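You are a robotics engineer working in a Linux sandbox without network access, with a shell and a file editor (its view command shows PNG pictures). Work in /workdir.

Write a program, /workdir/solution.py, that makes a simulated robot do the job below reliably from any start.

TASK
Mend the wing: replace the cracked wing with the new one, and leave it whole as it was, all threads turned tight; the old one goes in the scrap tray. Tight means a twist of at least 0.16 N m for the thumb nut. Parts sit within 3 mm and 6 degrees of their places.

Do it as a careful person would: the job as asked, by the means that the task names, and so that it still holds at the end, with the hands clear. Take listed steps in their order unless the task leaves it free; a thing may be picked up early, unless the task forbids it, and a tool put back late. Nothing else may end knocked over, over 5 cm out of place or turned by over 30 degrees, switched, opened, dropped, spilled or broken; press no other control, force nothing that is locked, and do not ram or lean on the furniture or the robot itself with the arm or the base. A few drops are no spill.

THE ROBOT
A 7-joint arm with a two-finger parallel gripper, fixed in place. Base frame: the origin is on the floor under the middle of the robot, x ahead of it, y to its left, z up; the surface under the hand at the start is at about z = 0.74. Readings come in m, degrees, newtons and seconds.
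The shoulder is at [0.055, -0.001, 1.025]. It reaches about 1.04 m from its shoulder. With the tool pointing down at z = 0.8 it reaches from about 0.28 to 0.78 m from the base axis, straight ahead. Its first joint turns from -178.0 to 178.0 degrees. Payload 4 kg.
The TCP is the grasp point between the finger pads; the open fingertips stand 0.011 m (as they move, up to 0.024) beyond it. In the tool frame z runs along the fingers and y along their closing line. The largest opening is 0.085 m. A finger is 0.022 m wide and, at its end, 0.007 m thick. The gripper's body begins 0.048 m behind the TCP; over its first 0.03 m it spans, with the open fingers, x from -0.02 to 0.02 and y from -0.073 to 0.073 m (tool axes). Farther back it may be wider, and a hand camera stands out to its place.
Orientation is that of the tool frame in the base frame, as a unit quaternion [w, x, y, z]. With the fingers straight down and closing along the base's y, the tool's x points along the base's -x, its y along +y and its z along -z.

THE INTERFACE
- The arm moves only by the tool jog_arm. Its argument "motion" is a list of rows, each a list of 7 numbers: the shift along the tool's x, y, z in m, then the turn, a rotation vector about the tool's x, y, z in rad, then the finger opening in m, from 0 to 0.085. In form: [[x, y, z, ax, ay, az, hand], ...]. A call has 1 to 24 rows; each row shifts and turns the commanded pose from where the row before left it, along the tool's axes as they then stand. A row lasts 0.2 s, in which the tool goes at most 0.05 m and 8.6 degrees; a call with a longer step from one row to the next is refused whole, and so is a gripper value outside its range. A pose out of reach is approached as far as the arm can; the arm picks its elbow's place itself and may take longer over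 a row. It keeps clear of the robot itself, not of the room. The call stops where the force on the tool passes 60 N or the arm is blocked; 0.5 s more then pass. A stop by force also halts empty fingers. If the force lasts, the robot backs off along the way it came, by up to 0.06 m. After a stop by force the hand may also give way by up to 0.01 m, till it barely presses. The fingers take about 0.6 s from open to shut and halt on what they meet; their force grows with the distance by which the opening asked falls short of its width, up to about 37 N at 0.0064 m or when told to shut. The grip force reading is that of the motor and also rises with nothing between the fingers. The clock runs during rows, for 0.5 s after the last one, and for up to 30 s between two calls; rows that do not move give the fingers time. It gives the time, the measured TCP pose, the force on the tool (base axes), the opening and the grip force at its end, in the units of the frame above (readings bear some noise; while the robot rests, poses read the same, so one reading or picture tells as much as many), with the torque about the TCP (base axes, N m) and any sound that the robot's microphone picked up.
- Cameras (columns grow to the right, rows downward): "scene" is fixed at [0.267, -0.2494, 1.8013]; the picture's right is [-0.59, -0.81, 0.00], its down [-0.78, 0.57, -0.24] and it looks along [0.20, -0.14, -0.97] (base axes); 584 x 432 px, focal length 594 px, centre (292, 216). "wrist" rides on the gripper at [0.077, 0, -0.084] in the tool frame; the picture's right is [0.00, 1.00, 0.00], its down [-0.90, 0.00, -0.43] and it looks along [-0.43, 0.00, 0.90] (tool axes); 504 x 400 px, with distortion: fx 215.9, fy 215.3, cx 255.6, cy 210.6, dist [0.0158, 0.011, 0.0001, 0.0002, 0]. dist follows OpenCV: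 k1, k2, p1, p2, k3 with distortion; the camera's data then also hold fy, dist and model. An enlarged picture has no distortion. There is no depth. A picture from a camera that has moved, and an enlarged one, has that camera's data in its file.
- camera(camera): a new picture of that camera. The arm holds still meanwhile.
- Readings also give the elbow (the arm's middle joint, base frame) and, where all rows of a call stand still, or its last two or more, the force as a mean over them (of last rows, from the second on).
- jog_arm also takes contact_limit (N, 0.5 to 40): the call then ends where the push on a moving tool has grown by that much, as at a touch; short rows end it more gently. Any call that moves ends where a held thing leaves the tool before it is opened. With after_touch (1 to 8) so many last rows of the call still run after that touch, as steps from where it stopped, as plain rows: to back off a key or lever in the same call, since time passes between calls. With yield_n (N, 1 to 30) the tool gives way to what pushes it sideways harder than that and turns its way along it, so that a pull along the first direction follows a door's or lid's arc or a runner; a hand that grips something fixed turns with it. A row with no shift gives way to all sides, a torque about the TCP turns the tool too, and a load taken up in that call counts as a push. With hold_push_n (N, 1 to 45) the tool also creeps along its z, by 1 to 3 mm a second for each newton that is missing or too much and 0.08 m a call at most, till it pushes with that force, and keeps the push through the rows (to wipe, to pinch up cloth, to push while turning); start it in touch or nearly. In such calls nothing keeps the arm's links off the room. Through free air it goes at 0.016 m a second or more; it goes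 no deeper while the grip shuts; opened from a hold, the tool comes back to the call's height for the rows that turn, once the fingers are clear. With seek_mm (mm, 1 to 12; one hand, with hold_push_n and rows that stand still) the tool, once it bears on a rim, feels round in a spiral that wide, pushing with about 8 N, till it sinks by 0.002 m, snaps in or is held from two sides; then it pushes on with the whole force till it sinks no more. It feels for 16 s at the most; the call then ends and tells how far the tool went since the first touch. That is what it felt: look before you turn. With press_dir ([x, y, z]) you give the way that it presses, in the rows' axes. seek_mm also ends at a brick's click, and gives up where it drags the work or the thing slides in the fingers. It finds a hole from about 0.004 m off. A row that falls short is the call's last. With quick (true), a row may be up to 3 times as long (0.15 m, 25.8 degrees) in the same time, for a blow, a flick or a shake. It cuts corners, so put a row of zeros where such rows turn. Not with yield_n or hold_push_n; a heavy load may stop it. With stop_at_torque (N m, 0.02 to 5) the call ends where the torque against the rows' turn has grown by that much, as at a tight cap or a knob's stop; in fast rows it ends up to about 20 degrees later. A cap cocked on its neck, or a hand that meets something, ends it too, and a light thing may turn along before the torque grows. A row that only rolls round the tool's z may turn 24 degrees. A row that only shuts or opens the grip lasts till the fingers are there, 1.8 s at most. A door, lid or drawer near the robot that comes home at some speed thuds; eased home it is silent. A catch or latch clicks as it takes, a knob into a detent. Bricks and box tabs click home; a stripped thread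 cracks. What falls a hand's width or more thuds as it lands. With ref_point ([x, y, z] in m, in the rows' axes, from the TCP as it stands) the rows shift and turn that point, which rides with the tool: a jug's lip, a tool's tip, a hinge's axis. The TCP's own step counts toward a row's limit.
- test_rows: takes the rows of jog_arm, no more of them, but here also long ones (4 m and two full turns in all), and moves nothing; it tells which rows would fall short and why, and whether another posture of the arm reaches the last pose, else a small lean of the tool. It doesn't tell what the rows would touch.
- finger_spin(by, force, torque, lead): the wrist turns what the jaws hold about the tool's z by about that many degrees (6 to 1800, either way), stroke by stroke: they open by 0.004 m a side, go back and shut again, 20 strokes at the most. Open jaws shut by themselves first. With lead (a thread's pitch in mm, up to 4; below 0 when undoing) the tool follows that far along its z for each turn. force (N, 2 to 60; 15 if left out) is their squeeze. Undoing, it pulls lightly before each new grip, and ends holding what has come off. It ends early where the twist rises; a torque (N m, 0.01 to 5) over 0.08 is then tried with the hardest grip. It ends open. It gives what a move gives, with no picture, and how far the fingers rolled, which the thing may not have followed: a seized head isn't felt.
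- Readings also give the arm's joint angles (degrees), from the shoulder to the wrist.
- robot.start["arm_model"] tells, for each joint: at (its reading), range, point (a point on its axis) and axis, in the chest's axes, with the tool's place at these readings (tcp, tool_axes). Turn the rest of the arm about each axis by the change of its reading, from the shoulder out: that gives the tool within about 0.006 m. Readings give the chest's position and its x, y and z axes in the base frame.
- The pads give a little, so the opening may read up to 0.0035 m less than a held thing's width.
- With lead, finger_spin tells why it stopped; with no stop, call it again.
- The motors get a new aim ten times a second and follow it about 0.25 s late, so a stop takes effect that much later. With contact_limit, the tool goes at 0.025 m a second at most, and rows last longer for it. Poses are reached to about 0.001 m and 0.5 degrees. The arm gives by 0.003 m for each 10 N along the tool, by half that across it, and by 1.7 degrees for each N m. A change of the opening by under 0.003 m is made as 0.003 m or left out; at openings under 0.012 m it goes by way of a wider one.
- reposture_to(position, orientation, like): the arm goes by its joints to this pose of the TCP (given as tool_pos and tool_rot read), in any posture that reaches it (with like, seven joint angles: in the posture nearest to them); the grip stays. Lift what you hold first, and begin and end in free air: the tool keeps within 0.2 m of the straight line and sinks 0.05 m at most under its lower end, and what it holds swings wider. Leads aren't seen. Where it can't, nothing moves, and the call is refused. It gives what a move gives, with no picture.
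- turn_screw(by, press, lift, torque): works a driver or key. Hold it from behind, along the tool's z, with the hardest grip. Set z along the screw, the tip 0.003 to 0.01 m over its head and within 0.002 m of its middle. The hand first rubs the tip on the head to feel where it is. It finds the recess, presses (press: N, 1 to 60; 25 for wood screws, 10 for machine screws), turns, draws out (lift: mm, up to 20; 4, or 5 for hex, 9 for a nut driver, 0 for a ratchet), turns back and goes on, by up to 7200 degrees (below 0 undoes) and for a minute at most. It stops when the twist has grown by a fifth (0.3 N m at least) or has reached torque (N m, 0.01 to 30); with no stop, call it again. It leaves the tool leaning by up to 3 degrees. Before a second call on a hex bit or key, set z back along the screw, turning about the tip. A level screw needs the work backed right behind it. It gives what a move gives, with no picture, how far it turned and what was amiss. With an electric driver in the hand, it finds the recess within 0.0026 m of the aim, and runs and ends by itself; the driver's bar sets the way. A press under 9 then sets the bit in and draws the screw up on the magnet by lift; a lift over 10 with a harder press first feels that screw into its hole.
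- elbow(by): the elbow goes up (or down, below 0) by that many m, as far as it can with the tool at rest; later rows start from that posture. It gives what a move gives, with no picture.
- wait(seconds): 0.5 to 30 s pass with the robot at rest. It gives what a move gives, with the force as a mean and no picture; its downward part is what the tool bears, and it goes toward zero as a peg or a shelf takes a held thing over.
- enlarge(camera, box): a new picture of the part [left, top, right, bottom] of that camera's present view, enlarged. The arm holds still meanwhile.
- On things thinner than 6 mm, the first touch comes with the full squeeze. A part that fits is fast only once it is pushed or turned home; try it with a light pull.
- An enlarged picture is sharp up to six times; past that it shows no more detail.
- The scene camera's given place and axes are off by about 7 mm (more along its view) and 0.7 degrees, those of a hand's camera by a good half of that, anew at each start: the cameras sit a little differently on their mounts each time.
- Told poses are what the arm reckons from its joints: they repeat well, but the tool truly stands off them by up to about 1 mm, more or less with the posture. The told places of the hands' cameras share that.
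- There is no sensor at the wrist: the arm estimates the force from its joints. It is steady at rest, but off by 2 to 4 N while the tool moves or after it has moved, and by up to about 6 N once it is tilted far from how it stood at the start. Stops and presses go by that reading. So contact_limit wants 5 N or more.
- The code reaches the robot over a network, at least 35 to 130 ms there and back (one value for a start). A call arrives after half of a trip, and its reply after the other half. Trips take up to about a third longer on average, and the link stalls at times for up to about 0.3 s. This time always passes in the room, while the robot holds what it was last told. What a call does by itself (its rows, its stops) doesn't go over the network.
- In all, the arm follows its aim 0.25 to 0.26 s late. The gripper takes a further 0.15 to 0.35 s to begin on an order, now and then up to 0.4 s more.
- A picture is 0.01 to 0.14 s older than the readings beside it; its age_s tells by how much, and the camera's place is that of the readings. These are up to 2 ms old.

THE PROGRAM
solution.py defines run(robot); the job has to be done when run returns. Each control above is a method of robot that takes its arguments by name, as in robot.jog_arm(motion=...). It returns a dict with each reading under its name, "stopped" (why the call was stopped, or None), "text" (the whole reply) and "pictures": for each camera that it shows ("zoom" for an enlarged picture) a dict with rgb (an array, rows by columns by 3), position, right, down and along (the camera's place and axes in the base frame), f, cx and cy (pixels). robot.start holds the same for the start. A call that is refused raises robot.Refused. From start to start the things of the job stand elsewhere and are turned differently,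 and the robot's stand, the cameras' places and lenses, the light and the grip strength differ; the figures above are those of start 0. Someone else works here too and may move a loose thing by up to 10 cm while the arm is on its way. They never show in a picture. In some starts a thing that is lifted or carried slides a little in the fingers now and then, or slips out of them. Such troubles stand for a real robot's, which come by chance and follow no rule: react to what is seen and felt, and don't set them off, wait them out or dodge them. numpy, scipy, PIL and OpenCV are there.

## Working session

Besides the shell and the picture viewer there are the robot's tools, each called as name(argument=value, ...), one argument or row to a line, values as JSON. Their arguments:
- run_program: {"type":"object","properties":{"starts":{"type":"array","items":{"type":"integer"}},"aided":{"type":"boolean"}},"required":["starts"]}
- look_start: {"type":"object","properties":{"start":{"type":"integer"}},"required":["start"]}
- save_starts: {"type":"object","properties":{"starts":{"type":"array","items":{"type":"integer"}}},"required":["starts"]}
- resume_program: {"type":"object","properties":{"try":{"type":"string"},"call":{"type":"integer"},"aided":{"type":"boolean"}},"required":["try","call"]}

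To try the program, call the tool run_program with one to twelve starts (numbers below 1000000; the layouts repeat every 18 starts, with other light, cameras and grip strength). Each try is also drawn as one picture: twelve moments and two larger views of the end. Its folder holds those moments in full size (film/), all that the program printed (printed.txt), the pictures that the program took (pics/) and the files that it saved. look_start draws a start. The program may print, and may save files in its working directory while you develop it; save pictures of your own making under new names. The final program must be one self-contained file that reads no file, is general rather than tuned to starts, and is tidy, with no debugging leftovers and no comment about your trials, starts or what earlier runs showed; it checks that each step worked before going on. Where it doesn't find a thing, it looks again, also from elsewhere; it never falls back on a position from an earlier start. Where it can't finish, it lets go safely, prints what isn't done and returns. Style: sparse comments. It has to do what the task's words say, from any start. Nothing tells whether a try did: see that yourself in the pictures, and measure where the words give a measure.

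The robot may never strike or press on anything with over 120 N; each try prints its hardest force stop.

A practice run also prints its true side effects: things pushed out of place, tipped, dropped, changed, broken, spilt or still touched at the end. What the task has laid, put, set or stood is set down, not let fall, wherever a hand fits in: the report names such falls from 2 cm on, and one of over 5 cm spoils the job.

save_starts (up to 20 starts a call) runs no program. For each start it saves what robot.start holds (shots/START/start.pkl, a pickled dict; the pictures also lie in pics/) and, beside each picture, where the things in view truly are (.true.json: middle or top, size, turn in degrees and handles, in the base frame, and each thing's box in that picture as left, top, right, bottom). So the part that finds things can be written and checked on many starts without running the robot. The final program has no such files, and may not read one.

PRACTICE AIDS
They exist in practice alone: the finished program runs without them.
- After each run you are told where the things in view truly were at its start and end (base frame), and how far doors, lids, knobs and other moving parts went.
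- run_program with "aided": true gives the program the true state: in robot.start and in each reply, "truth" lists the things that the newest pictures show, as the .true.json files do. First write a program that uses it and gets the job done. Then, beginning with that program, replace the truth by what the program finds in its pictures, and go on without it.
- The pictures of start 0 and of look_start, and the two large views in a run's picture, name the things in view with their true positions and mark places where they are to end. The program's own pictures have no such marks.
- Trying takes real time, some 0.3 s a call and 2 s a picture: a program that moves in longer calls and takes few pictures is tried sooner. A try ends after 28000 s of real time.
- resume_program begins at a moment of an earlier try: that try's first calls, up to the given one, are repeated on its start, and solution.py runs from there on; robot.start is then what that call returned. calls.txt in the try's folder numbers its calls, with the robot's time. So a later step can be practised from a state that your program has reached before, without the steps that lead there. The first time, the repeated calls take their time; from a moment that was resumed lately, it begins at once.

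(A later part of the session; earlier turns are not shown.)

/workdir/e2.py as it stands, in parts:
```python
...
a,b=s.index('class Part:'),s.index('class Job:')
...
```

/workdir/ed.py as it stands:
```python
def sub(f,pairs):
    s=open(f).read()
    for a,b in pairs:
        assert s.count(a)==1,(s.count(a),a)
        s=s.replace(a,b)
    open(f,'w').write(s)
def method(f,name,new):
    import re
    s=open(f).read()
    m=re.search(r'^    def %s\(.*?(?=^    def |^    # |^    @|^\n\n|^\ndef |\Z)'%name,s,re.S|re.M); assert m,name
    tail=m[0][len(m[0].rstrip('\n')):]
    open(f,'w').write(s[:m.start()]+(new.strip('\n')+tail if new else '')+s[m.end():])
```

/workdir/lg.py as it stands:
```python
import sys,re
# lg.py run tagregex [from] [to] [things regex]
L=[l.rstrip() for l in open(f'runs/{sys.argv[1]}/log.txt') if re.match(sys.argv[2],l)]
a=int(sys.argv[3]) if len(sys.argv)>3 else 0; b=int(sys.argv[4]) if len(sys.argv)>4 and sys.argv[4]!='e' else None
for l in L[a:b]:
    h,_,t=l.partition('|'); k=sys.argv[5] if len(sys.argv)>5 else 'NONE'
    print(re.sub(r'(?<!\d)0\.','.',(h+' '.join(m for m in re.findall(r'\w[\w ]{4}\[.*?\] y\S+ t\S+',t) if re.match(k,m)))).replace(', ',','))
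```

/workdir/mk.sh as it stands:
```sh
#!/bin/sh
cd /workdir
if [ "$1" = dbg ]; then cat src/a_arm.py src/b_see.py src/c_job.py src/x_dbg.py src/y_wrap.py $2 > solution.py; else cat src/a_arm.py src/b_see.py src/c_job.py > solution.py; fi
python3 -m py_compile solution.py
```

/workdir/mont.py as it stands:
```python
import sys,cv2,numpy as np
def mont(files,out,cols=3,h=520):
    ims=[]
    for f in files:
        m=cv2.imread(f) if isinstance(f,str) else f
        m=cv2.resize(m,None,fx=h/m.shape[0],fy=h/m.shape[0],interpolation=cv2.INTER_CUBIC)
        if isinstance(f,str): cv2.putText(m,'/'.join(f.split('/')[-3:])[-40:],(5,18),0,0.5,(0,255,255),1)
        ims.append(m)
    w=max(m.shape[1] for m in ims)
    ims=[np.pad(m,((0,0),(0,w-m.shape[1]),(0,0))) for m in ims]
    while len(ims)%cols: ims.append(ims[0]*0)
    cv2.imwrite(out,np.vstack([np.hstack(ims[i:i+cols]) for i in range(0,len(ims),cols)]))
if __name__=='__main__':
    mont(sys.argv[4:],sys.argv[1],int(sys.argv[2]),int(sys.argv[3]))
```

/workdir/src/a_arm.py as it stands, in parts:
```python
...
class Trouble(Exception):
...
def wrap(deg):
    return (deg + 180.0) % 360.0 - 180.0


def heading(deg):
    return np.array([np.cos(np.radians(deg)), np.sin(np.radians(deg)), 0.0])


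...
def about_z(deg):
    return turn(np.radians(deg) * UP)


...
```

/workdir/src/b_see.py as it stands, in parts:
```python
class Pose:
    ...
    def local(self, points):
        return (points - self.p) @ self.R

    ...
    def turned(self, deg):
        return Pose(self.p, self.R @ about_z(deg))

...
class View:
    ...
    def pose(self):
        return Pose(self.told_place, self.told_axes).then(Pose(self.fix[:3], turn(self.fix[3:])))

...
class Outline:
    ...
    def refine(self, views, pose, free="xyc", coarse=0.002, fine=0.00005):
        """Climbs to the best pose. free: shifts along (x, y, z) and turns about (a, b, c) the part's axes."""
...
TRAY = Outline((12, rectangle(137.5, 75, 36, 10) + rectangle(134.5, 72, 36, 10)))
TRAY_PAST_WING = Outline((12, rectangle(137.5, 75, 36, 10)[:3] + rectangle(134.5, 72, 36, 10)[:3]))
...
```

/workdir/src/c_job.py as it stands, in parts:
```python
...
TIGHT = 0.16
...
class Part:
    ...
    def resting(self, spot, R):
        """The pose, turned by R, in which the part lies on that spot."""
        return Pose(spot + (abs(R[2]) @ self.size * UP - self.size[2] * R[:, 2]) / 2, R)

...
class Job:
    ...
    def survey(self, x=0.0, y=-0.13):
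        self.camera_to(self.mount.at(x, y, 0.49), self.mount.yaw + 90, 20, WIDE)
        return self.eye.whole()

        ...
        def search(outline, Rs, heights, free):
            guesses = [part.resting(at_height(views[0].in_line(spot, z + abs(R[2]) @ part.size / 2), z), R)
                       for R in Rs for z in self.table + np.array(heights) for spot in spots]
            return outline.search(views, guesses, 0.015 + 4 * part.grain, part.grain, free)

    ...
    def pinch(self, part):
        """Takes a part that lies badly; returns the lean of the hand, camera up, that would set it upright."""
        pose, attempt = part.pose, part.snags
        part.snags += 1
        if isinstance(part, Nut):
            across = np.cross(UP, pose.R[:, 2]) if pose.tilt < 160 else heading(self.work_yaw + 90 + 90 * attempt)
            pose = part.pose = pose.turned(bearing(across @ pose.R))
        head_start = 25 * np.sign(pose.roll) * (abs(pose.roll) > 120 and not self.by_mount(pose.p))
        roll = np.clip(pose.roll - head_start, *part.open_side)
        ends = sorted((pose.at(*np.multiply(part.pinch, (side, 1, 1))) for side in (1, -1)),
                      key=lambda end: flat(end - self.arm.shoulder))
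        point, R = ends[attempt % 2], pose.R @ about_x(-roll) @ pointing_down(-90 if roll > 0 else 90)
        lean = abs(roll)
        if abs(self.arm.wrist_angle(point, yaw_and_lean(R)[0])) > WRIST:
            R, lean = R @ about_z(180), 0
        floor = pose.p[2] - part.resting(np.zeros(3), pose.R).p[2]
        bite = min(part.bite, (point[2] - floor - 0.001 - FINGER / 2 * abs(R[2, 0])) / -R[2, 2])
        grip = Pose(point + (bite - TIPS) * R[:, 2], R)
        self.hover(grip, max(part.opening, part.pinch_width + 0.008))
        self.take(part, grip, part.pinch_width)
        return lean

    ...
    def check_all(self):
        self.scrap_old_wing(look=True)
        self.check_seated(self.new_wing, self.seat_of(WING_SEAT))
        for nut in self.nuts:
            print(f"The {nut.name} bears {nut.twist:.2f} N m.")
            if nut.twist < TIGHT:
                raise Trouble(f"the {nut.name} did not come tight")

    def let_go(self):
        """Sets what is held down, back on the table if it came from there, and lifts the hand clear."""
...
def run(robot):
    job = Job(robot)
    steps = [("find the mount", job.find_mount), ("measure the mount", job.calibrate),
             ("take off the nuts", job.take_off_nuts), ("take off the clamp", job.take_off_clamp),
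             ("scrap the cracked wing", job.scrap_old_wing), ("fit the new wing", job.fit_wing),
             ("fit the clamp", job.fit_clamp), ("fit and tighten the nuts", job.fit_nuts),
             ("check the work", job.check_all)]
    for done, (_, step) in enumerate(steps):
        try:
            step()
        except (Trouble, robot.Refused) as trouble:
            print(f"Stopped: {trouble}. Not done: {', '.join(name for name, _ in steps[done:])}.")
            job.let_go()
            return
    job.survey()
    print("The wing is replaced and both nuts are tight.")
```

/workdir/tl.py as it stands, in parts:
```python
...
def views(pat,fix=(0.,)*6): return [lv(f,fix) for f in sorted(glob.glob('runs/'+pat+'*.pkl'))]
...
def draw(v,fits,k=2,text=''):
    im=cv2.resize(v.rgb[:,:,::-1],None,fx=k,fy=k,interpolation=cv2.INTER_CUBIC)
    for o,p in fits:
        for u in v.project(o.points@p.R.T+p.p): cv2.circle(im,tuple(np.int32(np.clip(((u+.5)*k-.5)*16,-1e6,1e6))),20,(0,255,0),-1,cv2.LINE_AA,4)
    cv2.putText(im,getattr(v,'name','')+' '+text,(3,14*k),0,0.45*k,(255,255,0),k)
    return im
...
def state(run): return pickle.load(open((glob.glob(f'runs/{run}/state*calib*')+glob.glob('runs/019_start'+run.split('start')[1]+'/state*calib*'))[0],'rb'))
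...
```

resume_program(
  try="049_start22",
  call=527,
  aided=true,
)

```text
start 22: the program ran to its end; ended at 2717 s after 564 calls; force stops 0; side effects: none; picture: runs/050_start22/film.png
truly, at the start (base frame, m): new wing middle [0.512, -0.494, 0.759], turned 96.0 degrees; wing clamp middle [0.3, -0.575, 0.82], turned -180.0 degrees; thumb nut middle [0.332, -0.575, 0.823], turned -180.0 degrees; thumb nut middle [0.268, -0.575, 0.823], turned -180.0 degrees; cracked wing middle [0.3, -0.576, 0.829], turned -180.0 degrees; scrap top [0.003, -0.487, 0.744], turned 179.0 degrees; scrap tray middle [0.003, -0.487, 0.758], turned 179.0 degrees; wing leaflet middle [0.265, -0.78, 0.873], turned 168.0 degrees
truly, at the end (base frame, m): new wing middle [0.299, -0.576, 0.829], turned 179.0 degrees; wing clamp middle [0.176, -0.332, 0.748], turned -180.0 degrees; thumb nut middle [0.301, -0.325, 0.747], turned -11.0 degrees; thumb nut middle [0.35, -0.389, 0.747], turned 96.0 degrees; cracked wing middle [0.001, -0.489, 0.763], turned 179.0 degrees; scrap top [0.003, -0.487, 0.744], turned 179.0 degrees
DROP [-0.02, -0.06, 0.121] [([-0.091, -0.169, 0.016], 10)]
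DROP [0.008, -0.01, 0.12] [([0.02, -0.189, 0.009], 108)]
Trying again: the fingers met something at the clamp.
DROP [-0.027, -0.008, 0.12] [([-0.032, -0.169, 0.009], 108)]
Trying again: the fingers met something at the clamp.
DROP [-0.024, -0.042, 0.12] [([-0.011, -0.153, 0.008], 0)]
DROP [-0.021, -0.061, 0.119] [([-0.063, -0.117, 0.013], 7)]
DROP [-0.004, -0.039, 0.121] [([0.01, -0.136, 0.008], 0)]
DROP [-0.006, -0.045, 0.121] [([-0.008, -0.17, 0.009], 108)]
OK stage 7
[[([0.124, -0.243, 0.008], 0, 0)]]
```

```bash
cd /workdir; python3 lg.py 050_start22 '(>  pinch|pinch|>  nip|!  take|take.*stopped|>  shift)' 0 e 'wing' | cut -c1-250 | sed 's/stopped in row.*too[l ]*/STOP /'
```

```text
>  nip (clamp,.0000,.0220)
>  shift ([.4799,-.3993,.7463],..)
>  pinch (clamp)
pinch 1381.4 [.4868,-.4029,.8897] y2.2 l18.0 F [.3,-.8,-.2] Mz -.05 w .0301 .0 J-43,58,-14,45,22,94,34   wing [.467,-.401,.749] y-88.0 t108
pinch 1386.9 [.487,-.4028,.7804] y2.2 l18.0 F [.7,-1.2,-.6] Mz .05 w .0301 .1 J-43,65,-13,51,22,81,31   wing [.467,-.401,.749] y-88.0 t108
take 1388.8 [.4824,-.4035,.7663] y2.2 l17.7 F [.6,.5,.3] Mz .09 w .0294 .2 J-43,65,-13,53,22,78,31 STOP got  wi
>  shift ([.5959,-.4154,.7403],..)
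>  pinch (clamp)
pinch 1651.4 [.2958,-.3978,.8898] y-38.4 l17.6 F [-.2,-.5,-2.3] Mz -.15 w .0304 .2 J-40,43,29,79,-12,78,31   wing [.28,-.386,.749] y-128.0 t108
pinch 1656.8 [.2962,-.3977,.7802] y-38.4 l17.6 F [.4,-.5,-.7] Mz .05 w .0304 .1 J-41,52,27,84,-16,65,33   wing [.28,-.386,.749] y-128.0 t108
take 1658.9 [.2924,-.3952,.7662] y-38.4 l17.5 F [.9,-.4,-.4] Mz -.09 w .0304 .0 J-42,53,27,85,-17,63,33 STOP go
take 1660.2 [.2915,-.3957,.7663] y-38.5 l17.3 F [.6,-.2,-.7] Mz -.1 w .0304 .1 J-42,53,27,86,-17,62,33 STOP got
!  take Lost('the fingers met something at the clamp') wing [.28,-.386,.749] y-128.0 t108
>  nip (clamp,.0340,.0040)
>  shift ([.4799,-.3993,.7403],..)
>  pinch (clamp)
pinch 1756.8 [.4797,-.3753,.8893] y91.3 l18.2 F [1.9,-.2,1.5] Mz -.29 w .0294 .1 J-41,37,-12,89,30,48,105   wing [.48,-.396,.749] y1.0 t108
pinch 1757.6 [.4795,-.3754,.8895] y91.2 l18.1 F [1.8,-.1,1.4] Mz -.28 w .0294 .1 J-41,37,-12,89,30,48,105   wing [.48,-.396,.749] y1.0 t108
pinch 1762.9 [.4791,-.3756,.7808] y91.2 l18.0 F [1.2,.3,1.6] Mz .0 w .0294 .0 J-38,46,-6,94,36,34,96   wing [.48,-.396,.749] y1.0 t108
take 1764.8 [.4799,-.381,.7662] y91.2 l18.0 F [1.8,.8,1.7] Mz -.08 w .0294 .1 J-38,48,-6,94,36,33,96 STOP got  
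>  shift ([.5959,-.3514,.7403],..)
>  pinch (clamp)
pinch 1945.1 [.319,-.4204,.8891] y-137.6 l15.7 F [-.3,-.7,-.4] Mz -.04 w .0304 .0 J-48,40,33,87,-37,71,-45   wing [.332,-.406,.749] y132.0 t108
pinch 1946.8 [.319,-.4207,.8895] y-137.6 l15.7 F [.4,-.7,-.1] Mz -.04 w .0304 .0 J-61,37,10,87,-23,65,-56  {'out of reach,approached as far as the arm can': 'row 1'} wing [.332,-.406,.749] y132.0 t108
pinch 1952.2 [.3185,-.4204,.7807] y-137.6 l15.7 F [.1,-.7,-.1] Mz -.01 w .0304 .1 J-63,47,7,92,-26,50,-51   wing [.332,-.406,.749] y132.0 t108
take 1954.2 [.3221,-.4181,.7659] y-137.6 l15.7 F [.2,.3,.5] Mz .13 w .0304 .3 J-63,48,7,92,-27,49,-50 STOP got 
take 1955.8 [.3221,-.4182,.7659] y-137.8 l15.5 F [.0,.3,.5] Mz -.09 w .0304 .6 J-63,48,7,92,-27,48,-50 STOP got
!  take Lost('the fingers met something at the clamp') wing [.332,-.406,.749] y132.0 t108
>  nip (clamp,.0340,.0040)
>  shift ([.4839,-.4033,.7403],..)
>  pinch (clamp)
pinch 2059.0 [.4863,-.4249,.8912] y-89.7 l16.1 F [.5,-.2,-.9] Mz -.02 w .0294 .0 J-53,59,-9,41,-2,93,-43   wing [.485,-.406,.749] y180.0 t108
pinch 2064.4 [.4868,-.425,.7817] y-89.7 l16.1 F [-.5,-.2,-1.0] Mz .13 w .0294 .1 J-53,65,-10,48,-1,80,-42   wing [.485,-.406,.749] y180.0 t108
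>  shift ([.5159,-.5033,.7403],..)
>  pinch (clamp)
pinch 2620.9 [.2907,-.3954,.8904] y151.9 l16.8 F [1.0,.7,1.0] Mz .17 w .0294 .1 J-59,23,10,113,-27,35,-118   wing [.308,-.405,.749] y62.0 t108
pinch 2626.2 [.2906,-.395,.7824] y151.9 l16.8 F [.5,.3,2.8] Mz -.06 w .0294 .1 J-70,37,-4,118,-35,15,-108   wing [.308,-.405,.749] y62.0 t108
take 2628.2 [.295,-.3983,.766] y151.9 l16.8 F [1.2,.6,3.0] Mz -.05 w .0294 .1 J-70,39,-5,118,-36,12,-107 STOP g
>  shift ([.4799,-.3993,.7403],..)
```

```bash
cd /workdir && cat > e1.py <<'E'
from ed import *
sub('src/c_job.py',[("floor = pose.p[2] - part.resting(np.zeros(3), pose.R).p[2]","floor = max(self.table, pose.p[2] - part.resting(np.zeros(3), pose.R).p[2])"),
("""            if nut.twist < TIGHT:
                raise Trouble(f"the {nut.name} did not come tight")
""","""            if nut.twist < TIGHT:
                raise Trouble(f"the {nut.name} did not come tight")
        self.survey()
"""),("    job.survey()\n","")])
E
python3 e1.py; ./mk.sh; python3 names.py; ./mk.sh dbg
```

```text
(no output)
```

run_program(
  starts=[112,113,114,115,116,117,118,119,120,121,122,123],
  aided=true,
)

```text
start 112: the program ran to its end; ended at 1063 s after 553 calls; force stops 0; side effects: none; picture: runs/051_start112/film.png
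truly, at the start (base frame, m): new wing middle [0.512, -0.494, 0.759], turned 96.0 degrees; wing clamp middle [0.3, -0.575, 0.82], turned -180.0 degrees; thumb nut middle [0.332, -0.575, 0.823], turned -180.0 degrees; thumb nut middle [0.268, -0.575, 0.823], turned -180.0 degrees; cracked wing middle [0.3, -0.576, 0.829], turned -180.0 degrees; scrap top [0.003, -0.487, 0.744], turned 179.0 degrees
truly, at the end (base frame, m): new wing middle [0.3, -0.576, 0.829], turned -180.0 degrees; wing clamp middle [0.3, -0.575, 0.82], turned -180.0 degrees; thumb nut middle [0.332, -0.575, 0.823], turned -25.0 degrees; thumb nut middle [0.268, -0.575, 0.823], turned 97.0 degrees; cracked wing middle [0.002, -0.505, 0.763], turned 179.0 degrees; scrap top [0.003, -0.49, 0.744], turned 179.0 degrees
The first nut bears 0.27 N m.
The second nut bears 0.25 N m.
The wing is replaced and both nuts are tight.

start 113: the program ran to its end; ended at 1180 s after 594 calls; force stops 0; side effects: none; picture: runs/051_start113/film.png
truly, at the start (base frame, m): new wing middle [0.642, -0.184, 0.759], turned -129.0 degrees; wing clamp middle [0.442, -0.442, 0.82], turned -135.0 degrees; thumb nut middle [0.465, -0.419, 0.823], turned -135.0 degrees; thumb nut middle [0.419, -0.465, 0.823], turned -135.0 degrees; cracked wing middle [0.443, -0.443, 0.829], turned -135.0 degrees; scrap top [0.218, -0.654, 0.744], turned -151.0 degrees; scrap tray middle [0.218, -0.654, 0.758], turned -151.0 degrees
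truly, at the end (base frame, m): new wing middle [0.442, -0.443, 0.829], turned -135.0 degrees; wing clamp middle [0.442, -0.442, 0.82], turned -135.0 degrees; thumb nut middle [0.465, -0.419, 0.823], turned 140.0 degrees; thumb nut middle [0.419, -0.465, 0.823], turned 23.0 degrees; cracked wing middle [0.219, -0.656, 0.763], turned -150.0 degrees; scrap top [0.218, -0.654, 0.744], turned -151.0 degrees
Trying again: the new wing slipped out of the fingers.
Trying again: the new wing slipped out of the fingers.
The first nut bears 0.29 N m.
The second nut bears 0.21 N m.
The wing is replaced and both nuts are tight.

start 114: the program ran to its end; ended at 1053 s after 538 calls; force stops 0; side effects: none; picture: runs/051_start114/film.png
truly, at the start (base frame, m): new wing middle [0.648, -0.194, 0.759], turned -46.0 degrees; wing clamp middle [0.548, -0.407, 0.82], turned -135.0 degrees; thumb nut middle [0.571, -0.384, 0.823], turned -135.0 degrees; thumb nut middle [0.525, -0.429, 0.823], turned -135.0 degrees; cracked wing middle [0.549, -0.407, 0.829], turned -135.0 degrees; scrap top [0.318, -0.569, 0.744], turned -151.0 degrees
truly, at the end (base frame, m): new wing middle [0.549, -0.408, 0.829], turned -135.0 degrees; wing clamp middle [0.549, -0.407, 0.82], turned -135.0 degrees; thumb nut middle [0.571, -0.384, 0.823], turned 170.0 degrees; thumb nut middle [0.525, -0.429, 0.823], turned -152.0 degrees; cracked wing middle [0.319, -0.572, 0.763], turned -151.0 degrees; scrap top [0.318, -0.569, 0.744], turned -151.0 degrees
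The first nut bears 0.23 N m.
The second nut bears 0.23 N m.
The wing is replaced and both nuts are tight.

start 115: the program ran to its end; ended at 1117 s after 554 calls; force stops 0; side effects: none; picture: runs/051_start115/film.png
truly, at the start (base frame, m): new wing middle [0.726, -0.231, 0.759], turned -44.0 degrees; wing clamp middle [0.548, -0.407, 0.82], turned -135.0 degrees; thumb nut middle [0.571, -0.384, 0.823], turned -135.0 degrees; thumb nut middle [0.525, -0.429, 0.823], turned -135.0 degrees; cracked wing middle [0.549, -0.407, 0.829], turned -135.0 degrees; scrap top [0.262, -0.538, 0.744], turned -109.0 degrees; scrap tray middle [0.262, -0.538, 0.758], turned -109.0 degrees
truly, at the end (base frame, m): new wing middle [0.549, -0.407, 0.829], turned -135.0 degrees; wing clamp middle [0.548, -0.407, 0.82], turned -135.0 degrees; thumb nut middle [0.571, -0.384, 0.823], turned -8.0 degrees; thumb nut middle [0.525, -0.429, 0.823], turned -95.0 degrees; cracked wing middle [0.279, -0.544, 0.763], turned -109.0 degrees; scrap top [0.263, -0.539, 0.744], turned -109.0 degrees
The first nut bears 0.21 N m.
The second nut bears 0.25 N m.
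The wing is replaced and both nuts are tight.

start 116: the program ran to its end; ended at 1278 s after 669 calls; force stops 0; side effects: none; picture: runs/051_start116/film.png
truly, at the start (base frame, m): new wing middle [0.504, -0.165, 0.759], turned -180.0 degrees; wing clamp middle [0.548, -0.407, 0.82], turned -135.0 degrees; thumb nut middle [0.571, -0.384, 0.823], turned -135.0 degrees; thumb nut middle [0.525, -0.429, 0.823], turned -135.0 degrees; cracked wing middle [0.549, -0.407, 0.829], turned -135.0 degrees; scrap top [0.278, -0.58, 0.744], turned -134.0 degrees; scrap tray middle [0.278, -0.58, 0.758], turned -134.0 degrees
truly, at the end (base frame, m): new wing middle [0.548, -0.407, 0.829], turned -135.0 degrees; wing clamp middle [0.548, -0.407, 0.82], turned -135.0 degrees; thumb nut middle [0.571, -0.384, 0.823], turned -161.0 degrees; thumb nut middle [0.525, -0.429, 0.823], turned -156.0 degrees; cracked wing middle [0.297, -0.598, 0.763], turned -135.0 degrees; scrap top [0.282, -0.584, 0.744], turned -134.0 degrees
Trying again: the new wing slipped out of the fingers.
Trying again: the new wing is not where it was.
The first nut bears 0.24 N m.
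The second nut bears 0.28 N m.
The wing is replaced and both nuts are tight.

start 117: the program ran to its end; ended at 1230 s after 630 calls; force stops 0; side effects: none; picture: runs/051_start117/film.png
truly, at the start (base frame, m): new wing middle [0.613, -0.053, 0.759], turned 94.0 degrees; wing clamp middle [0.548, -0.336, 0.82], turned -135.0 degrees; thumb nut middle [0.571, -0.313, 0.823], turned -135.0 degrees; thumb nut middle [0.525, -0.359, 0.823], turned -135.0 degrees; cracked wing middle [0.549, -0.337, 0.829], turned -135.0 degrees; scrap top [0.323, -0.484, 0.744], turned -120.0 degrees; scrap tray middle [0.323, -0.484, 0.758], turned -120.0 degrees
truly, at the end (base frame, m): new wing middle [0.55, -0.337, 0.829], turned -135.0 degrees; wing clamp middle [0.549, -0.336, 0.82], turned -135.0 degrees; thumb nut middle [0.571, -0.313, 0.823], turned 134.0 degrees; thumb nut middle [0.525, -0.359, 0.823], turned -129.0 degrees; cracked wing middle [0.325, -0.485, 0.763], turned -120.0 degrees; scrap top [0.323, -0.485, 0.744], turned -120.0 degrees
Trying again: the first nut slipped out of the fingers.
Trying again: the cracked wing slipped out of the fingers.
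The first nut bears 0.27 N m.
The second nut bears 0.29 N m.
The wing is replaced and both nuts are tight.

start 118: the program ran to its end; ended at 1060 s after 547 calls; force stops 0; side effects: none; picture: runs/051_start118/film.png
truly, at the start (base frame, m): new wing middle [0.67, -0.184, 0.759], turned 65.0 degrees; wing clamp middle [0.513, -0.371, 0.82], turned -135.0 degrees; thumb nut middle [0.535, -0.349, 0.823], turned -135.0 degrees; thumb nut middle [0.49, -0.394, 0.823], turned -135.0 degrees; cracked wing middle [0.513, -0.372, 0.829], turned -135.0 degrees; scrap top [0.301, -0.584, 0.744], turned -122.0 degrees; scrap tray middle [0.301, -0.584, 0.758], turned -122.0 degrees
truly, at the end (base frame, m): new wing middle [0.513, -0.373, 0.829], turned -135.0 degrees; wing clamp middle [0.513, -0.371, 0.82], turned -135.0 degrees; thumb nut middle [0.535, -0.349, 0.823], turned 160.0 degrees; thumb nut middle [0.49, -0.394, 0.823], turned 143.0 degrees; cracked wing middle [0.323, -0.598, 0.763], turned -122.0 degrees; scrap top [0.307, -0.588, 0.744], turned -122.0 degrees
The first nut bears 0.29 N m.
The second nut bears 0.22 N m.
The wing is replaced and both nuts are tight.

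start 119: the program ran to its end; ended at 1146 s after 580 calls; force stops 0; side effects: none; picture: runs/051_start119/film.png
truly, at the start (base frame, m): new wing middle [0.47, 0.357, 0.759], turned -42.0 degrees; wing clamp middle [0.675, 0.15, 0.82], turned -90.0 degrees; thumb nut middle [0.675, 0.182, 0.823], turned -90.0 degrees; thumb nut middle [0.675, 0.118, 0.823], turned -90.0 degrees; cracked wing middle [0.676, 0.15, 0.829], turned -90.0 degrees; scrap top [0.647, -0.125, 0.744], turned -103.0 degrees; scrap tray middle [0.647, -0.125, 0.758], turned -103.0 degrees
truly, at the end (base frame, m): new wing middle [0.676, 0.15, 0.829], turned -89.0 degrees; wing clamp middle [0.675, 0.15, 0.82], turned -90.0 degrees; thumb nut middle [0.675, 0.182, 0.823], turned -111.0 degrees; thumb nut middle [0.675, 0.118, 0.823], turned -50.0 degrees; cracked wing middle [0.672, -0.127, 0.763], turned -104.0 degrees; scrap top [0.653, -0.126, 0.744], turned -103.0 degrees
Trying again: the new wing slipped out of the fingers.
Trying again: the clamp is not where it was.
The first nut bears 0.31 N m.
The second nut bears 0.32 N m.
The wing is replaced and both nuts are tight.

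start 120: the program ran to its end; ended at 1095 s after 571 calls; force stops 0; side effects: none; picture: runs/051_start120/film.png
truly, at the start (base frame, m): new wing middle [0.513, 0.423, 0.759], turned 171.0 degrees; wing clamp middle [0.575, 0.2, 0.82], turned -90.0 degrees; thumb nut middle [0.575, 0.232, 0.823], turned -90.0 degrees; thumb nut middle [0.575, 0.168, 0.823], turned -90.0 degrees; cracked wing middle [0.576, 0.2, 0.829], turned -90.0 degrees; scrap top [0.53, -0.061, 0.744], turned -109.0 degrees
truly, at the end (base frame, m): new wing middle [0.575, 0.2, 0.829], turned -90.0 degrees; wing clamp middle [0.575, 0.201, 0.82], turned -90.0 degrees; thumb nut middle [0.575, 0.232, 0.823], turned 127.0 degrees; thumb nut middle [0.575, 0.168, 0.823], turned -111.0 degrees; cracked wing middle [0.547, -0.067, 0.763], turned -109.0 degrees; scrap top [0.533, -0.062, 0.744], turned -109.0 degrees
The first nut bears 0.39 N m.
The second nut bears 0.25 N m.
The wing is replaced and both nuts are tight.

start 121: the program ran to its end; ended at 1177 s after 581 calls; force stops 0; side effects: none; picture: runs/051_start121/film.png
truly, at the start (base frame, m): new wing middle [0.481, -0.218, 0.759], turned -78.0 degrees; wing clamp middle [0.513, -0.513, 0.82], turned -135.0 degrees; thumb nut middle [0.535, -0.49, 0.823], turned -135.0 degrees; thumb nut middle [0.49, -0.535, 0.823], turned -135.0 degrees; cracked wing middle [0.513, -0.513, 0.829], turned -135.0 degrees; scrap top [0.22, -0.635, 0.744], turned -124.0 degrees
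truly, at the end (base frame, m): new wing middle [0.513, -0.513, 0.829], turned -135.0 degrees; wing clamp middle [0.512, -0.513, 0.82], turned -135.0 degrees; thumb nut middle [0.535, -0.49, 0.823], turned 86.0 degrees; thumb nut middle [0.49, -0.535, 0.823], turned -134.0 degrees; cracked wing middle [0.242, -0.649, 0.763], turned -125.0 degrees; scrap top [0.227, -0.639, 0.744], turned -124.0 degrees
The first nut bears 0.24 N m.
The second nut bears 0.23 N m.
The wing is replaced and both nuts are tight.

start 122: the program ran to its end; ended at 1092 s after 564 calls; force stops 0; side effects: none; picture: runs/051_start122/film.png
truly, at the start (base frame, m): new wing middle [0.392, 0.292, 0.759], turned -46.0 degrees; wing clamp middle [0.575, 0.1, 0.82], turned -90.0 degrees; thumb nut middle [0.575, 0.132, 0.823], turned -90.0 degrees; thumb nut middle [0.575, 0.068, 0.823], turned -90.0 degrees; cracked wing middle [0.576, 0.1, 0.829], turned -90.0 degrees; scrap top [0.489, -0.185, 0.744], turned -80.0 degrees; wing leaflet middle [0.792, 0.073, 0.873], turned -106.0 degrees
truly, at the end (base frame, m): new wing middle [0.576, 0.1, 0.829], turned -90.0 degrees; wing clamp middle [0.575, 0.101, 0.82], turned -90.0 degrees; thumb nut middle [0.575, 0.132, 0.823], turned -149.0 degrees; thumb nut middle [0.575, 0.068, 0.823], turned 68.0 degrees; cracked wing middle [0.514, -0.181, 0.763], turned -79.0 degrees; scrap top [0.496, -0.184, 0.744], turned -80.0 degrees
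The first nut bears 0.24 N m.
The second nut bears 0.28 N m.
The wing is replaced and both nuts are tight.

start 123: the program ran to its end; ended at 1068 s after 542 calls; force stops 0; side effects: none; picture: runs/051_start123/film.png
truly, at the start (base frame, m): new wing middle [0.63, -0.148, 0.759], turned 171.0 degrees; wing clamp middle [0.477, -0.407, 0.82], turned -135.0 degrees; thumb nut middle [0.5, -0.384, 0.823], turned -135.0 degrees; thumb nut middle [0.455, -0.429, 0.823], turned -135.0 degrees; cracked wing middle [0.478, -0.407, 0.829], turned -135.0 degrees; scrap top [0.248, -0.592, 0.744], turned -153.0 degrees
truly, at the end (base frame, m): new wing middle [0.478, -0.407, 0.829], turned -135.0 degrees; wing clamp middle [0.478, -0.407, 0.82], turned -135.0 degrees; thumb nut middle [0.5, -0.384, 0.823], turned 142.0 degrees; thumb nut middle [0.455, -0.429, 0.823], turned 28.0 degrees; cracked wing middle [0.25, -0.594, 0.763], turned -153.0 degrees; scrap top [0.248, -0.592, 0.744], turned -153.0 degrees
The first nut bears 0.24 N m.
The second nut bears 0.31 N m.
The wing is replaced and both nuts are tight.
```

```bash
cd /workdir; rm -rf src_051; cp -r src src_051; awk '/^>  scrap_old_wing/{f=1} f{print} /^<  scrap_old_wing/{exit}' runs/051_start122/log.txt | python3 -c "
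import sys,re
for l in sys.stdin:
    h,_,t=l.rstrip().partition('|'); m=re.findall(r'crack\[.*?\] y\S+ t\S+',t)
    print(re.sub(r'(?<!\d)0\.','.',h[:170]+' '.join(m)).replace(', ',','))
" | head -60
```

```text
>  scrap_old_wing ()
>  locate (scrap tray)
>  survey (0,-.1300)
survey 498.3 [.3476,.0112,.8904] y89.8 l.3 F [-2.0,-.2,-.7] Mz -.12 w .0255 .0 J3,11,1,128,0,41,88   crack[.576,.1,.829] y-90.0 t0
survey 502.0 [.4031,.0953,1.1241] y.2 l20.2 F [.4,.0,-.4] Mz -.01 w .0853 .1 J10,-8,-10,103,5,66,-21   crack[.576,.1,.829] y-90.0 t0
   PIC p035_survey_w
<  survey ..  crack[.576,.1,.829] y-90.0 t0
locate 506.1 [.4408,-.2557,.9979] y90.5 l8.2 F [.3,-.4,-1.5] Mz .02 w .0853 .1 J-30,26,13,82,-12,78,136   crack[.576,.1,.829] y-90.0 t0
   PIC p036_locate_w
   PIC p037_locate_z
locate 508.3 [.3003,-.256,.9979] y90.5 l8.2 F [1.2,-.8,-1.2] Mz -.16 w .0853 .0 J-39,13,15,101,-9,72,148   crack[.576,.1,.829] y-90.0 t0
   PIC p038_locate_z
   search 126 (P([.4886,-.1852,.74] y99.3 t.0),.7643) .7s
   fit P([.4885,-.1854,.7405] y99.3 t.0) r0 merit .472
<  locate None P([.4885,-.1854,.7405] y99.3 t.0) crack[.576,.1,.829] y-90.0 t0
>  pick (cracked wing,P([.4885,-.1854,.7445] y-80.7 t.0))
pick 513.3 [.614,.101,.8912] y90.2 l.2 F [-.1,-.6,-.6] Mz .1 w .0155 .0 J13,42,5,75,-3,64,82   crack[.576,.1,.829] y-90.0 t0
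pick 515.1 [.6136,.1005,.8718] y90.2 l.2 F [-.2,.6,.6] Mz .13 w .0155 .0 J12,43,4,76,-3,61,82   crack[.576,.1,.829] y-90.0 t0
>  at_hand (cracked wing,..,.0000,yc)
   PIC p039_at_hand_z
<  at_hand (P([.5748,.1006,.8105] y-90.1 t.0),.3361)  crack[.576,.1,.829] y-90.0 t0
>  take (cracked wing,P([.6142,.1005,.8508] y89.9 t180.0),.0025)
take 517.2 [.6142,.1006,.8519] y90.2 l.2 F [-.4,.6,1.5] Mz .14 w .0155 .0 J13,44,6,77,-4,58,83   crack[.576,.1,.829] y-90.0 t0
take 518.4 [.6142,.1006,.851] y90.2 l.2 F [-.7,.5,1.7] Mz .13 w .0155 .2 J13,44,6,77,-4,58,83   crack[.576,.1,.829] y-90.0 t0
take 519.8 [.6142,.1006,.8509] y90.2 l.2 F [-.5,.4,1.7] Mz .11 w .0025 33.9 J13,44,6,77,-4,58,83   crack[.576,.1,.829] y-90.0 t0
take 521.9 [.6142,.1007,.8727] y90.2 l.3 F [-1.3,.7,-.3] Mz -.3 w .0025 33.0 J13,43,5,76,-4,61,83   crack[.576,.1,.851] y-90.0 t0
<  take None  crack[.576,.1,.851] y-90.0 t0
<  pick None P([.0001,-.0395,.0403] y-179.7 t179.8) world P([.5749,.1007,.8322] y-90.1 t.2) crack[.576,.1,.851] y-90.0 t0
scrap_old_wing 522.9 [.6136,.1009,.8901] y90.2 l.2 F [-.6,.5,-1.9] Mz -.31 w .0025 32.8 J13,42,5,75,-4,64,83   crack[.575,.1,.868] y-90.0 t0
scrap_old_wing 528.3 [.4287,-.1944,.8888] y99.6 l.3 F [.2,.5,-1.7] Mz -.11 w .0025 33.2 J-26,25,4,106,-2,49,130   crack[.391,-.201,.867] y-80.0 t0
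scrap_old_wing 529.3 [.4288,-.1944,.8888] y99.6 l.1 F [.3,.4,-1.6] Mz -.12 w .0025 33.4 J-26,25,4,106,-2,49,130   crack[.391,-.201,.867] y-81.0 t0
   PIC p040_scrap_old_wing_w
   search 84 (P([.5068,-.1821,.7405] y100.0 t.0),.5084) .9s
>  set_down (P([.5068,-.1821,.7445] y-80.0 t.0),.0450)
set_down 532.9 [.545,-.1747,.8893] y100.0 l.2 F [-1.5,-.2,-1.7] Mz -.14 w .0025 33.3 J-18,36,4,86,-3,58,122   crack[.507,-.181,.867] y-80.0 t0
set_down 536.4 [.5453,-.1752,.8286] y100.6 l.2 F [.5,.1,-.8] Mz -.03 w .0025 32.6 J-18,41,3,89,-3,50,123   crack[.507,-.182,.807] y-80.0 t0
>  lower (.7445)
lower 541.8 [.5458,-.1749,.7849] y100.4 l.2 F [-.9,-.1,4.2] Mz .21 w .0025 33.1 J-18,45,4,91,-4,44,124   crack[.508,-.182,.763] y-80.0 t0
<  lower .0000  crack[.508,-.182,.763] y-80.0 t0
set_down 543.5 [.5457,-.1748,.7849] y100.6 l.0 F [-.3,-.5,-.6] Mz .14 w .016 .1 J-18,45,4,91,-4,44,124   crack[.514,-.181,.763] y-79.0 t0
set_down 544.7 [.5457,-.1749,.8075] y100.6 l.2 F [-1.8,-1.1,-2.0] Mz -.26 w .016 .1 J-18,43,4,90,-3,47,123   crack[.514,-.181,.763] y-79.0 t0
<  set_down None  crack[.514,-.181,.763] y-79.0 t0
>  locate (cracked wing)
locate 546.0 [.5453,-.1751,.889] y100.6 l.0 F [-.9,-.3,-1.3] Mz -.37 w .016 .1 J-18,36,3,86,-2,58,122   crack[.514,-.181,.763] y-79.0 t0
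locate 547.8 [.4623,-.2439,.9723] y90.1 l8.0 F [.6,-.7,.3] Mz -.01 w .016 .1 J-32,29,6,83,-9,74,130   crack[.514,-.181,.763] y-79.0 t0
   PIC p041_locate_w
   PIC p042_locate_z
locate 549.8 [.3308,-.2439,.9724] y90.1 l8.0 F [.9,-1.5,-1.2] Mz .03 w .016 .1 J-42,16,7,102,-8,68,142   crack[.514,-.181,.763] y-79.0 t0
   PIC p043_locate_z
   search 271 (P([.5132,-.1822,.7447] y-79.7 t.0),.6792) 9.8s
   fit P([.5132,-.1822,.7447] y-79.7 t.0) r0 merit .391
<  locate None P([.5132,-.1822,.7447] y-79.7 t.0) crack[.514,-.181,.763] y-79.0 t0
>  locate (scrap tray)
locate 557.0 [.4588,-.2441,.9968] y90.1 l8.0 F [.1,.3,-.7] Mz -.07 w .016 .0 J-33,27,4,80,-8,78,129   crack[.514,-.181,.763] y-79.0 t0
   PIC p044_locate_w
   PIC p045_locate_z
locate 559.2 [.3174,-.2441,.9977] y90.1 l8.0 F [1.3,-.3,-.2] Mz -.02 w .016 .0 J-44,14,6,101,-7,72,142   crack[.514,-.181,.763] y-79.0 t0
   PIC p046_locate_z
   search 126 (P([.4958,-.1841,.7397] y99.7 t.0),.7443) .5s
   fit P([.4956,-.1845,.7405] y99.7 t.0) r0 merit .457
```

```bash
cd /workdir && cat > t10.py <<'E'
exec(open('tl.py').read())
import re
ims=[]
for r in sorted(glob.glob('runs/051_*')):
    run=r[5:]; fix=np.array(state(run)['fix']); v=views(run+'/p*scrap_old_wing_w',fix)[-1]
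    L=open(r+'/log.txt').read(); L=L[:L.index(v.name.split('/')[1])]; L=L[L.rindex('>  locate (scrap tray)'):]
    m=re.search(r'<  locate None P\((\[.*?\]) y(\S+)',L); T=Pose(eval(m[1]),about_z(float(m[2])))
    mount=Pose(*map(np.array,state(run)['poses'][0]))
    out=[]
    for O in (TRAY_PAST_WING,TRAY):
        P,un=O.refine([v],T,coarse=0.001)
        Q,s=O.search([v],[T.turned(y) for y in range(-40,41,4)],0.12,0.005)
        out+=['%.2f %s | %.2f %s'%(un,(T.local(P.p)*1000).round()[:2],s,(T.local(Q.p)*1000).round()[:2])]
    print(run,round(wrap(T.yaw-mount.yaw)),*out,sep='   ')
    if run[-3:] in('122','117'): ims.append(draw(v,[(TRAY_PAST_WING,T)]))
cv2.imwrite('v/a.png',cv2.resize(np.hstack(ims),None,fx=.7,fy=.7))
E
python3 t10.py
```

```text
051_start112   179   0.27 [-1. -1.] | 0.57 [  1. -14.]   0.43 [ 1. -0.] | 0.43 [ 1. -0.]
051_start113   165   0.66 [  1. -10.] | 0.66 [  1. -10.]   0.47 [1. 0.] | 0.48 [  1. -10.]
051_start114   164   0.54 [  0. -11.] | 0.54 [  0. -11.]   0.38 [-0.  2.] | 0.41 [  0. -11.]
051_start115   -154   0.32 [-0. -1.] | 0.57 [  0. -16.]   0.47 [-0.  0.] | 0.47 [-0.  0.]
051_start116   -179   0.29 [-0. -5.] | 0.57 [  2. -21.]   0.43 [ 1. -1.] | 0.43 [ 1. -1.]
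051_start117   -165   0.60 [  0. -14.] | 0.60 [  0. -13.]   0.45 [ 0. -1.] | 0.45 [ 0. -1.]
051_start118   -167   0.45 [  0. -13.] | 0.54 [  0. -17.]   0.41 [-0. -0.] | 0.41 [-0. -0.]
051_start119   167   0.15 [ 2. -2.] | 0.46 [ 11. -19.]   0.34 [1. 1.] | 0.34 [1. 0.]
051_start120   161   0.20 [0. 0.] | 0.58 [  0. -14.]   0.41 [0. 1.] | 0.41 [  0. -14.]
051_start121   -169   0.40 [-2. -1.] | 0.65 [ -1. -17.]   0.49 [-1.  1.] | 0.49 [-1.  1.]
051_start122   -171   0.35 [-0. -4.] | 0.52 [  1. -18.]   0.41 [ 1. -1.] | 0.41 [ 1. -1.]
051_start123   162   0.43 [  1. -11.] | 0.46 [  47. -146.]   0.36 [1. 0.] | 0.36 [3. 1.]
```

View /workdir/v/a.png

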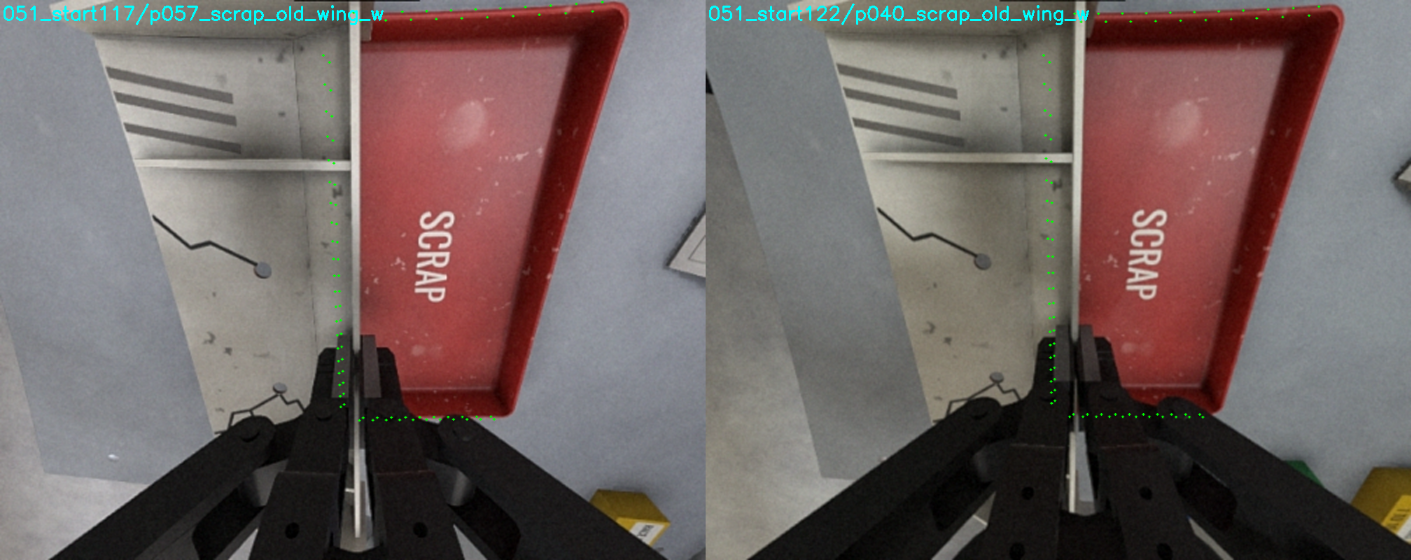

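```bash
cd /workdir && cat > t10.py <<'E'
exec(open('tl.py').read())
import re
rng=np.random.default_rng(0)
for r in sorted(glob.glob('runs/051_*')):
    run=r[5:]; fix=np.array(state(run)['fix']); v=views(run+'/p*scrap_old_wing_w',fix)[-1]
    L=open(r+'/log.txt').read(); L=L[:L.index(v.name.split('/')[1])]; L=L[L.rindex('>  locate (scrap tray)'):]
    m=re.search(r'<  locate None P\((\[.*?\]) y(\S+)',L); T=Pose(eval(m[1]),about_z(float(m[2])))
    mount=Pose(*map(np.array,state(run)['poses'][0]))
    if abs(wrap(T.yaw-mount.yaw))>90: T=T.turned(180)
    out=[]; O=TRAY_PAST_WING
    for k in range(4):
        G=Pose(T.p+(k>0)*rng.uniform(.03,.1)*heading(rng.uniform(0,360)),T.R).turned((k>0)*rng.uniform(-20,20))
        P,un=O.refine([v],G,coarse=0.001)
        Q,s=O.search([v],[G.turned(y) for y in range(-40,41,4)],0.12,0.005)
        out+=['%.2f|%.2f %s'%(un,s,(T.local(Q.p)*1000).round()[:2])]
    print(run,*out,sep='   ')
E
python3 t10.py
```

```text
051_start112   0.63|0.63 [-1.  0.]   0.06|0.63 [-1.  0.]   0.26|0.63 [-1.  0.]   -0.06|0.63 [-1.  0.]
051_start113   0.68|0.68 [-1. -0.]   0.25|0.68 [-1. -0.]   0.08|0.68 [-1. -0.]   0.05|0.68 [-1. -0.]
051_start114   0.55|0.55 [-0. -1.]   -0.01|0.55 [-0. -1.]   -0.00|0.55 [-0. -1.]   -0.02|0.55 [-0. -1.]
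051_start115   0.61|0.61 [-0. -1.]   0.40|0.61 [-0. -1.]   -0.01|0.61 [-0. -1.]   0.07|0.61 [-0. -1.]
051_start116   0.61|0.61 [-1.  0.]   0.15|0.61 [-1.  0.]   0.21|0.61 [-1.  0.]   0.00|0.61 [-1.  0.]
051_start117   0.65|0.65 [0. 0.]   0.01|0.65 [-0.  0.]   0.16|0.65 [-0.  0.]   0.12|0.65 [-0.  0.]
051_start118   0.57|0.57 [ 0. -1.]   0.08|0.57 [-0. -1.]   0.06|0.57 [-0. -1.]   0.04|0.57 [-0. -1.]
051_start119   0.48|0.50 [ -63. -132.]   -0.02|0.50 [-12.  -1.]   0.05|0.50 [-12.  -1.]   0.08|0.48 [-3. -1.]
051_start120   0.61|0.61 [-0. -0.]   0.03|0.61 [-0. -0.]   0.10|0.61 [-0. -0.]   0.09|0.61 [-0. -0.]
051_start121   0.71|0.71 [ 0. -1.]   0.10|0.71 [ 1. -1.]   0.04|0.71 [ 1. -1.]   0.12|0.71 [ 1. -1.]
051_start122   0.55|0.55 [-0.  0.]   0.15|0.55 [-0.  0.]   0.04|0.55 [-0.  0.]   0.07|0.55 [-1.  0.]
051_start123   0.55|0.54 [-4. -1.]   0.12|0.54 [-4. -1.]   0.12|0.55 [-0. -0.]   0.05|0.55 [-0. -0.]
```

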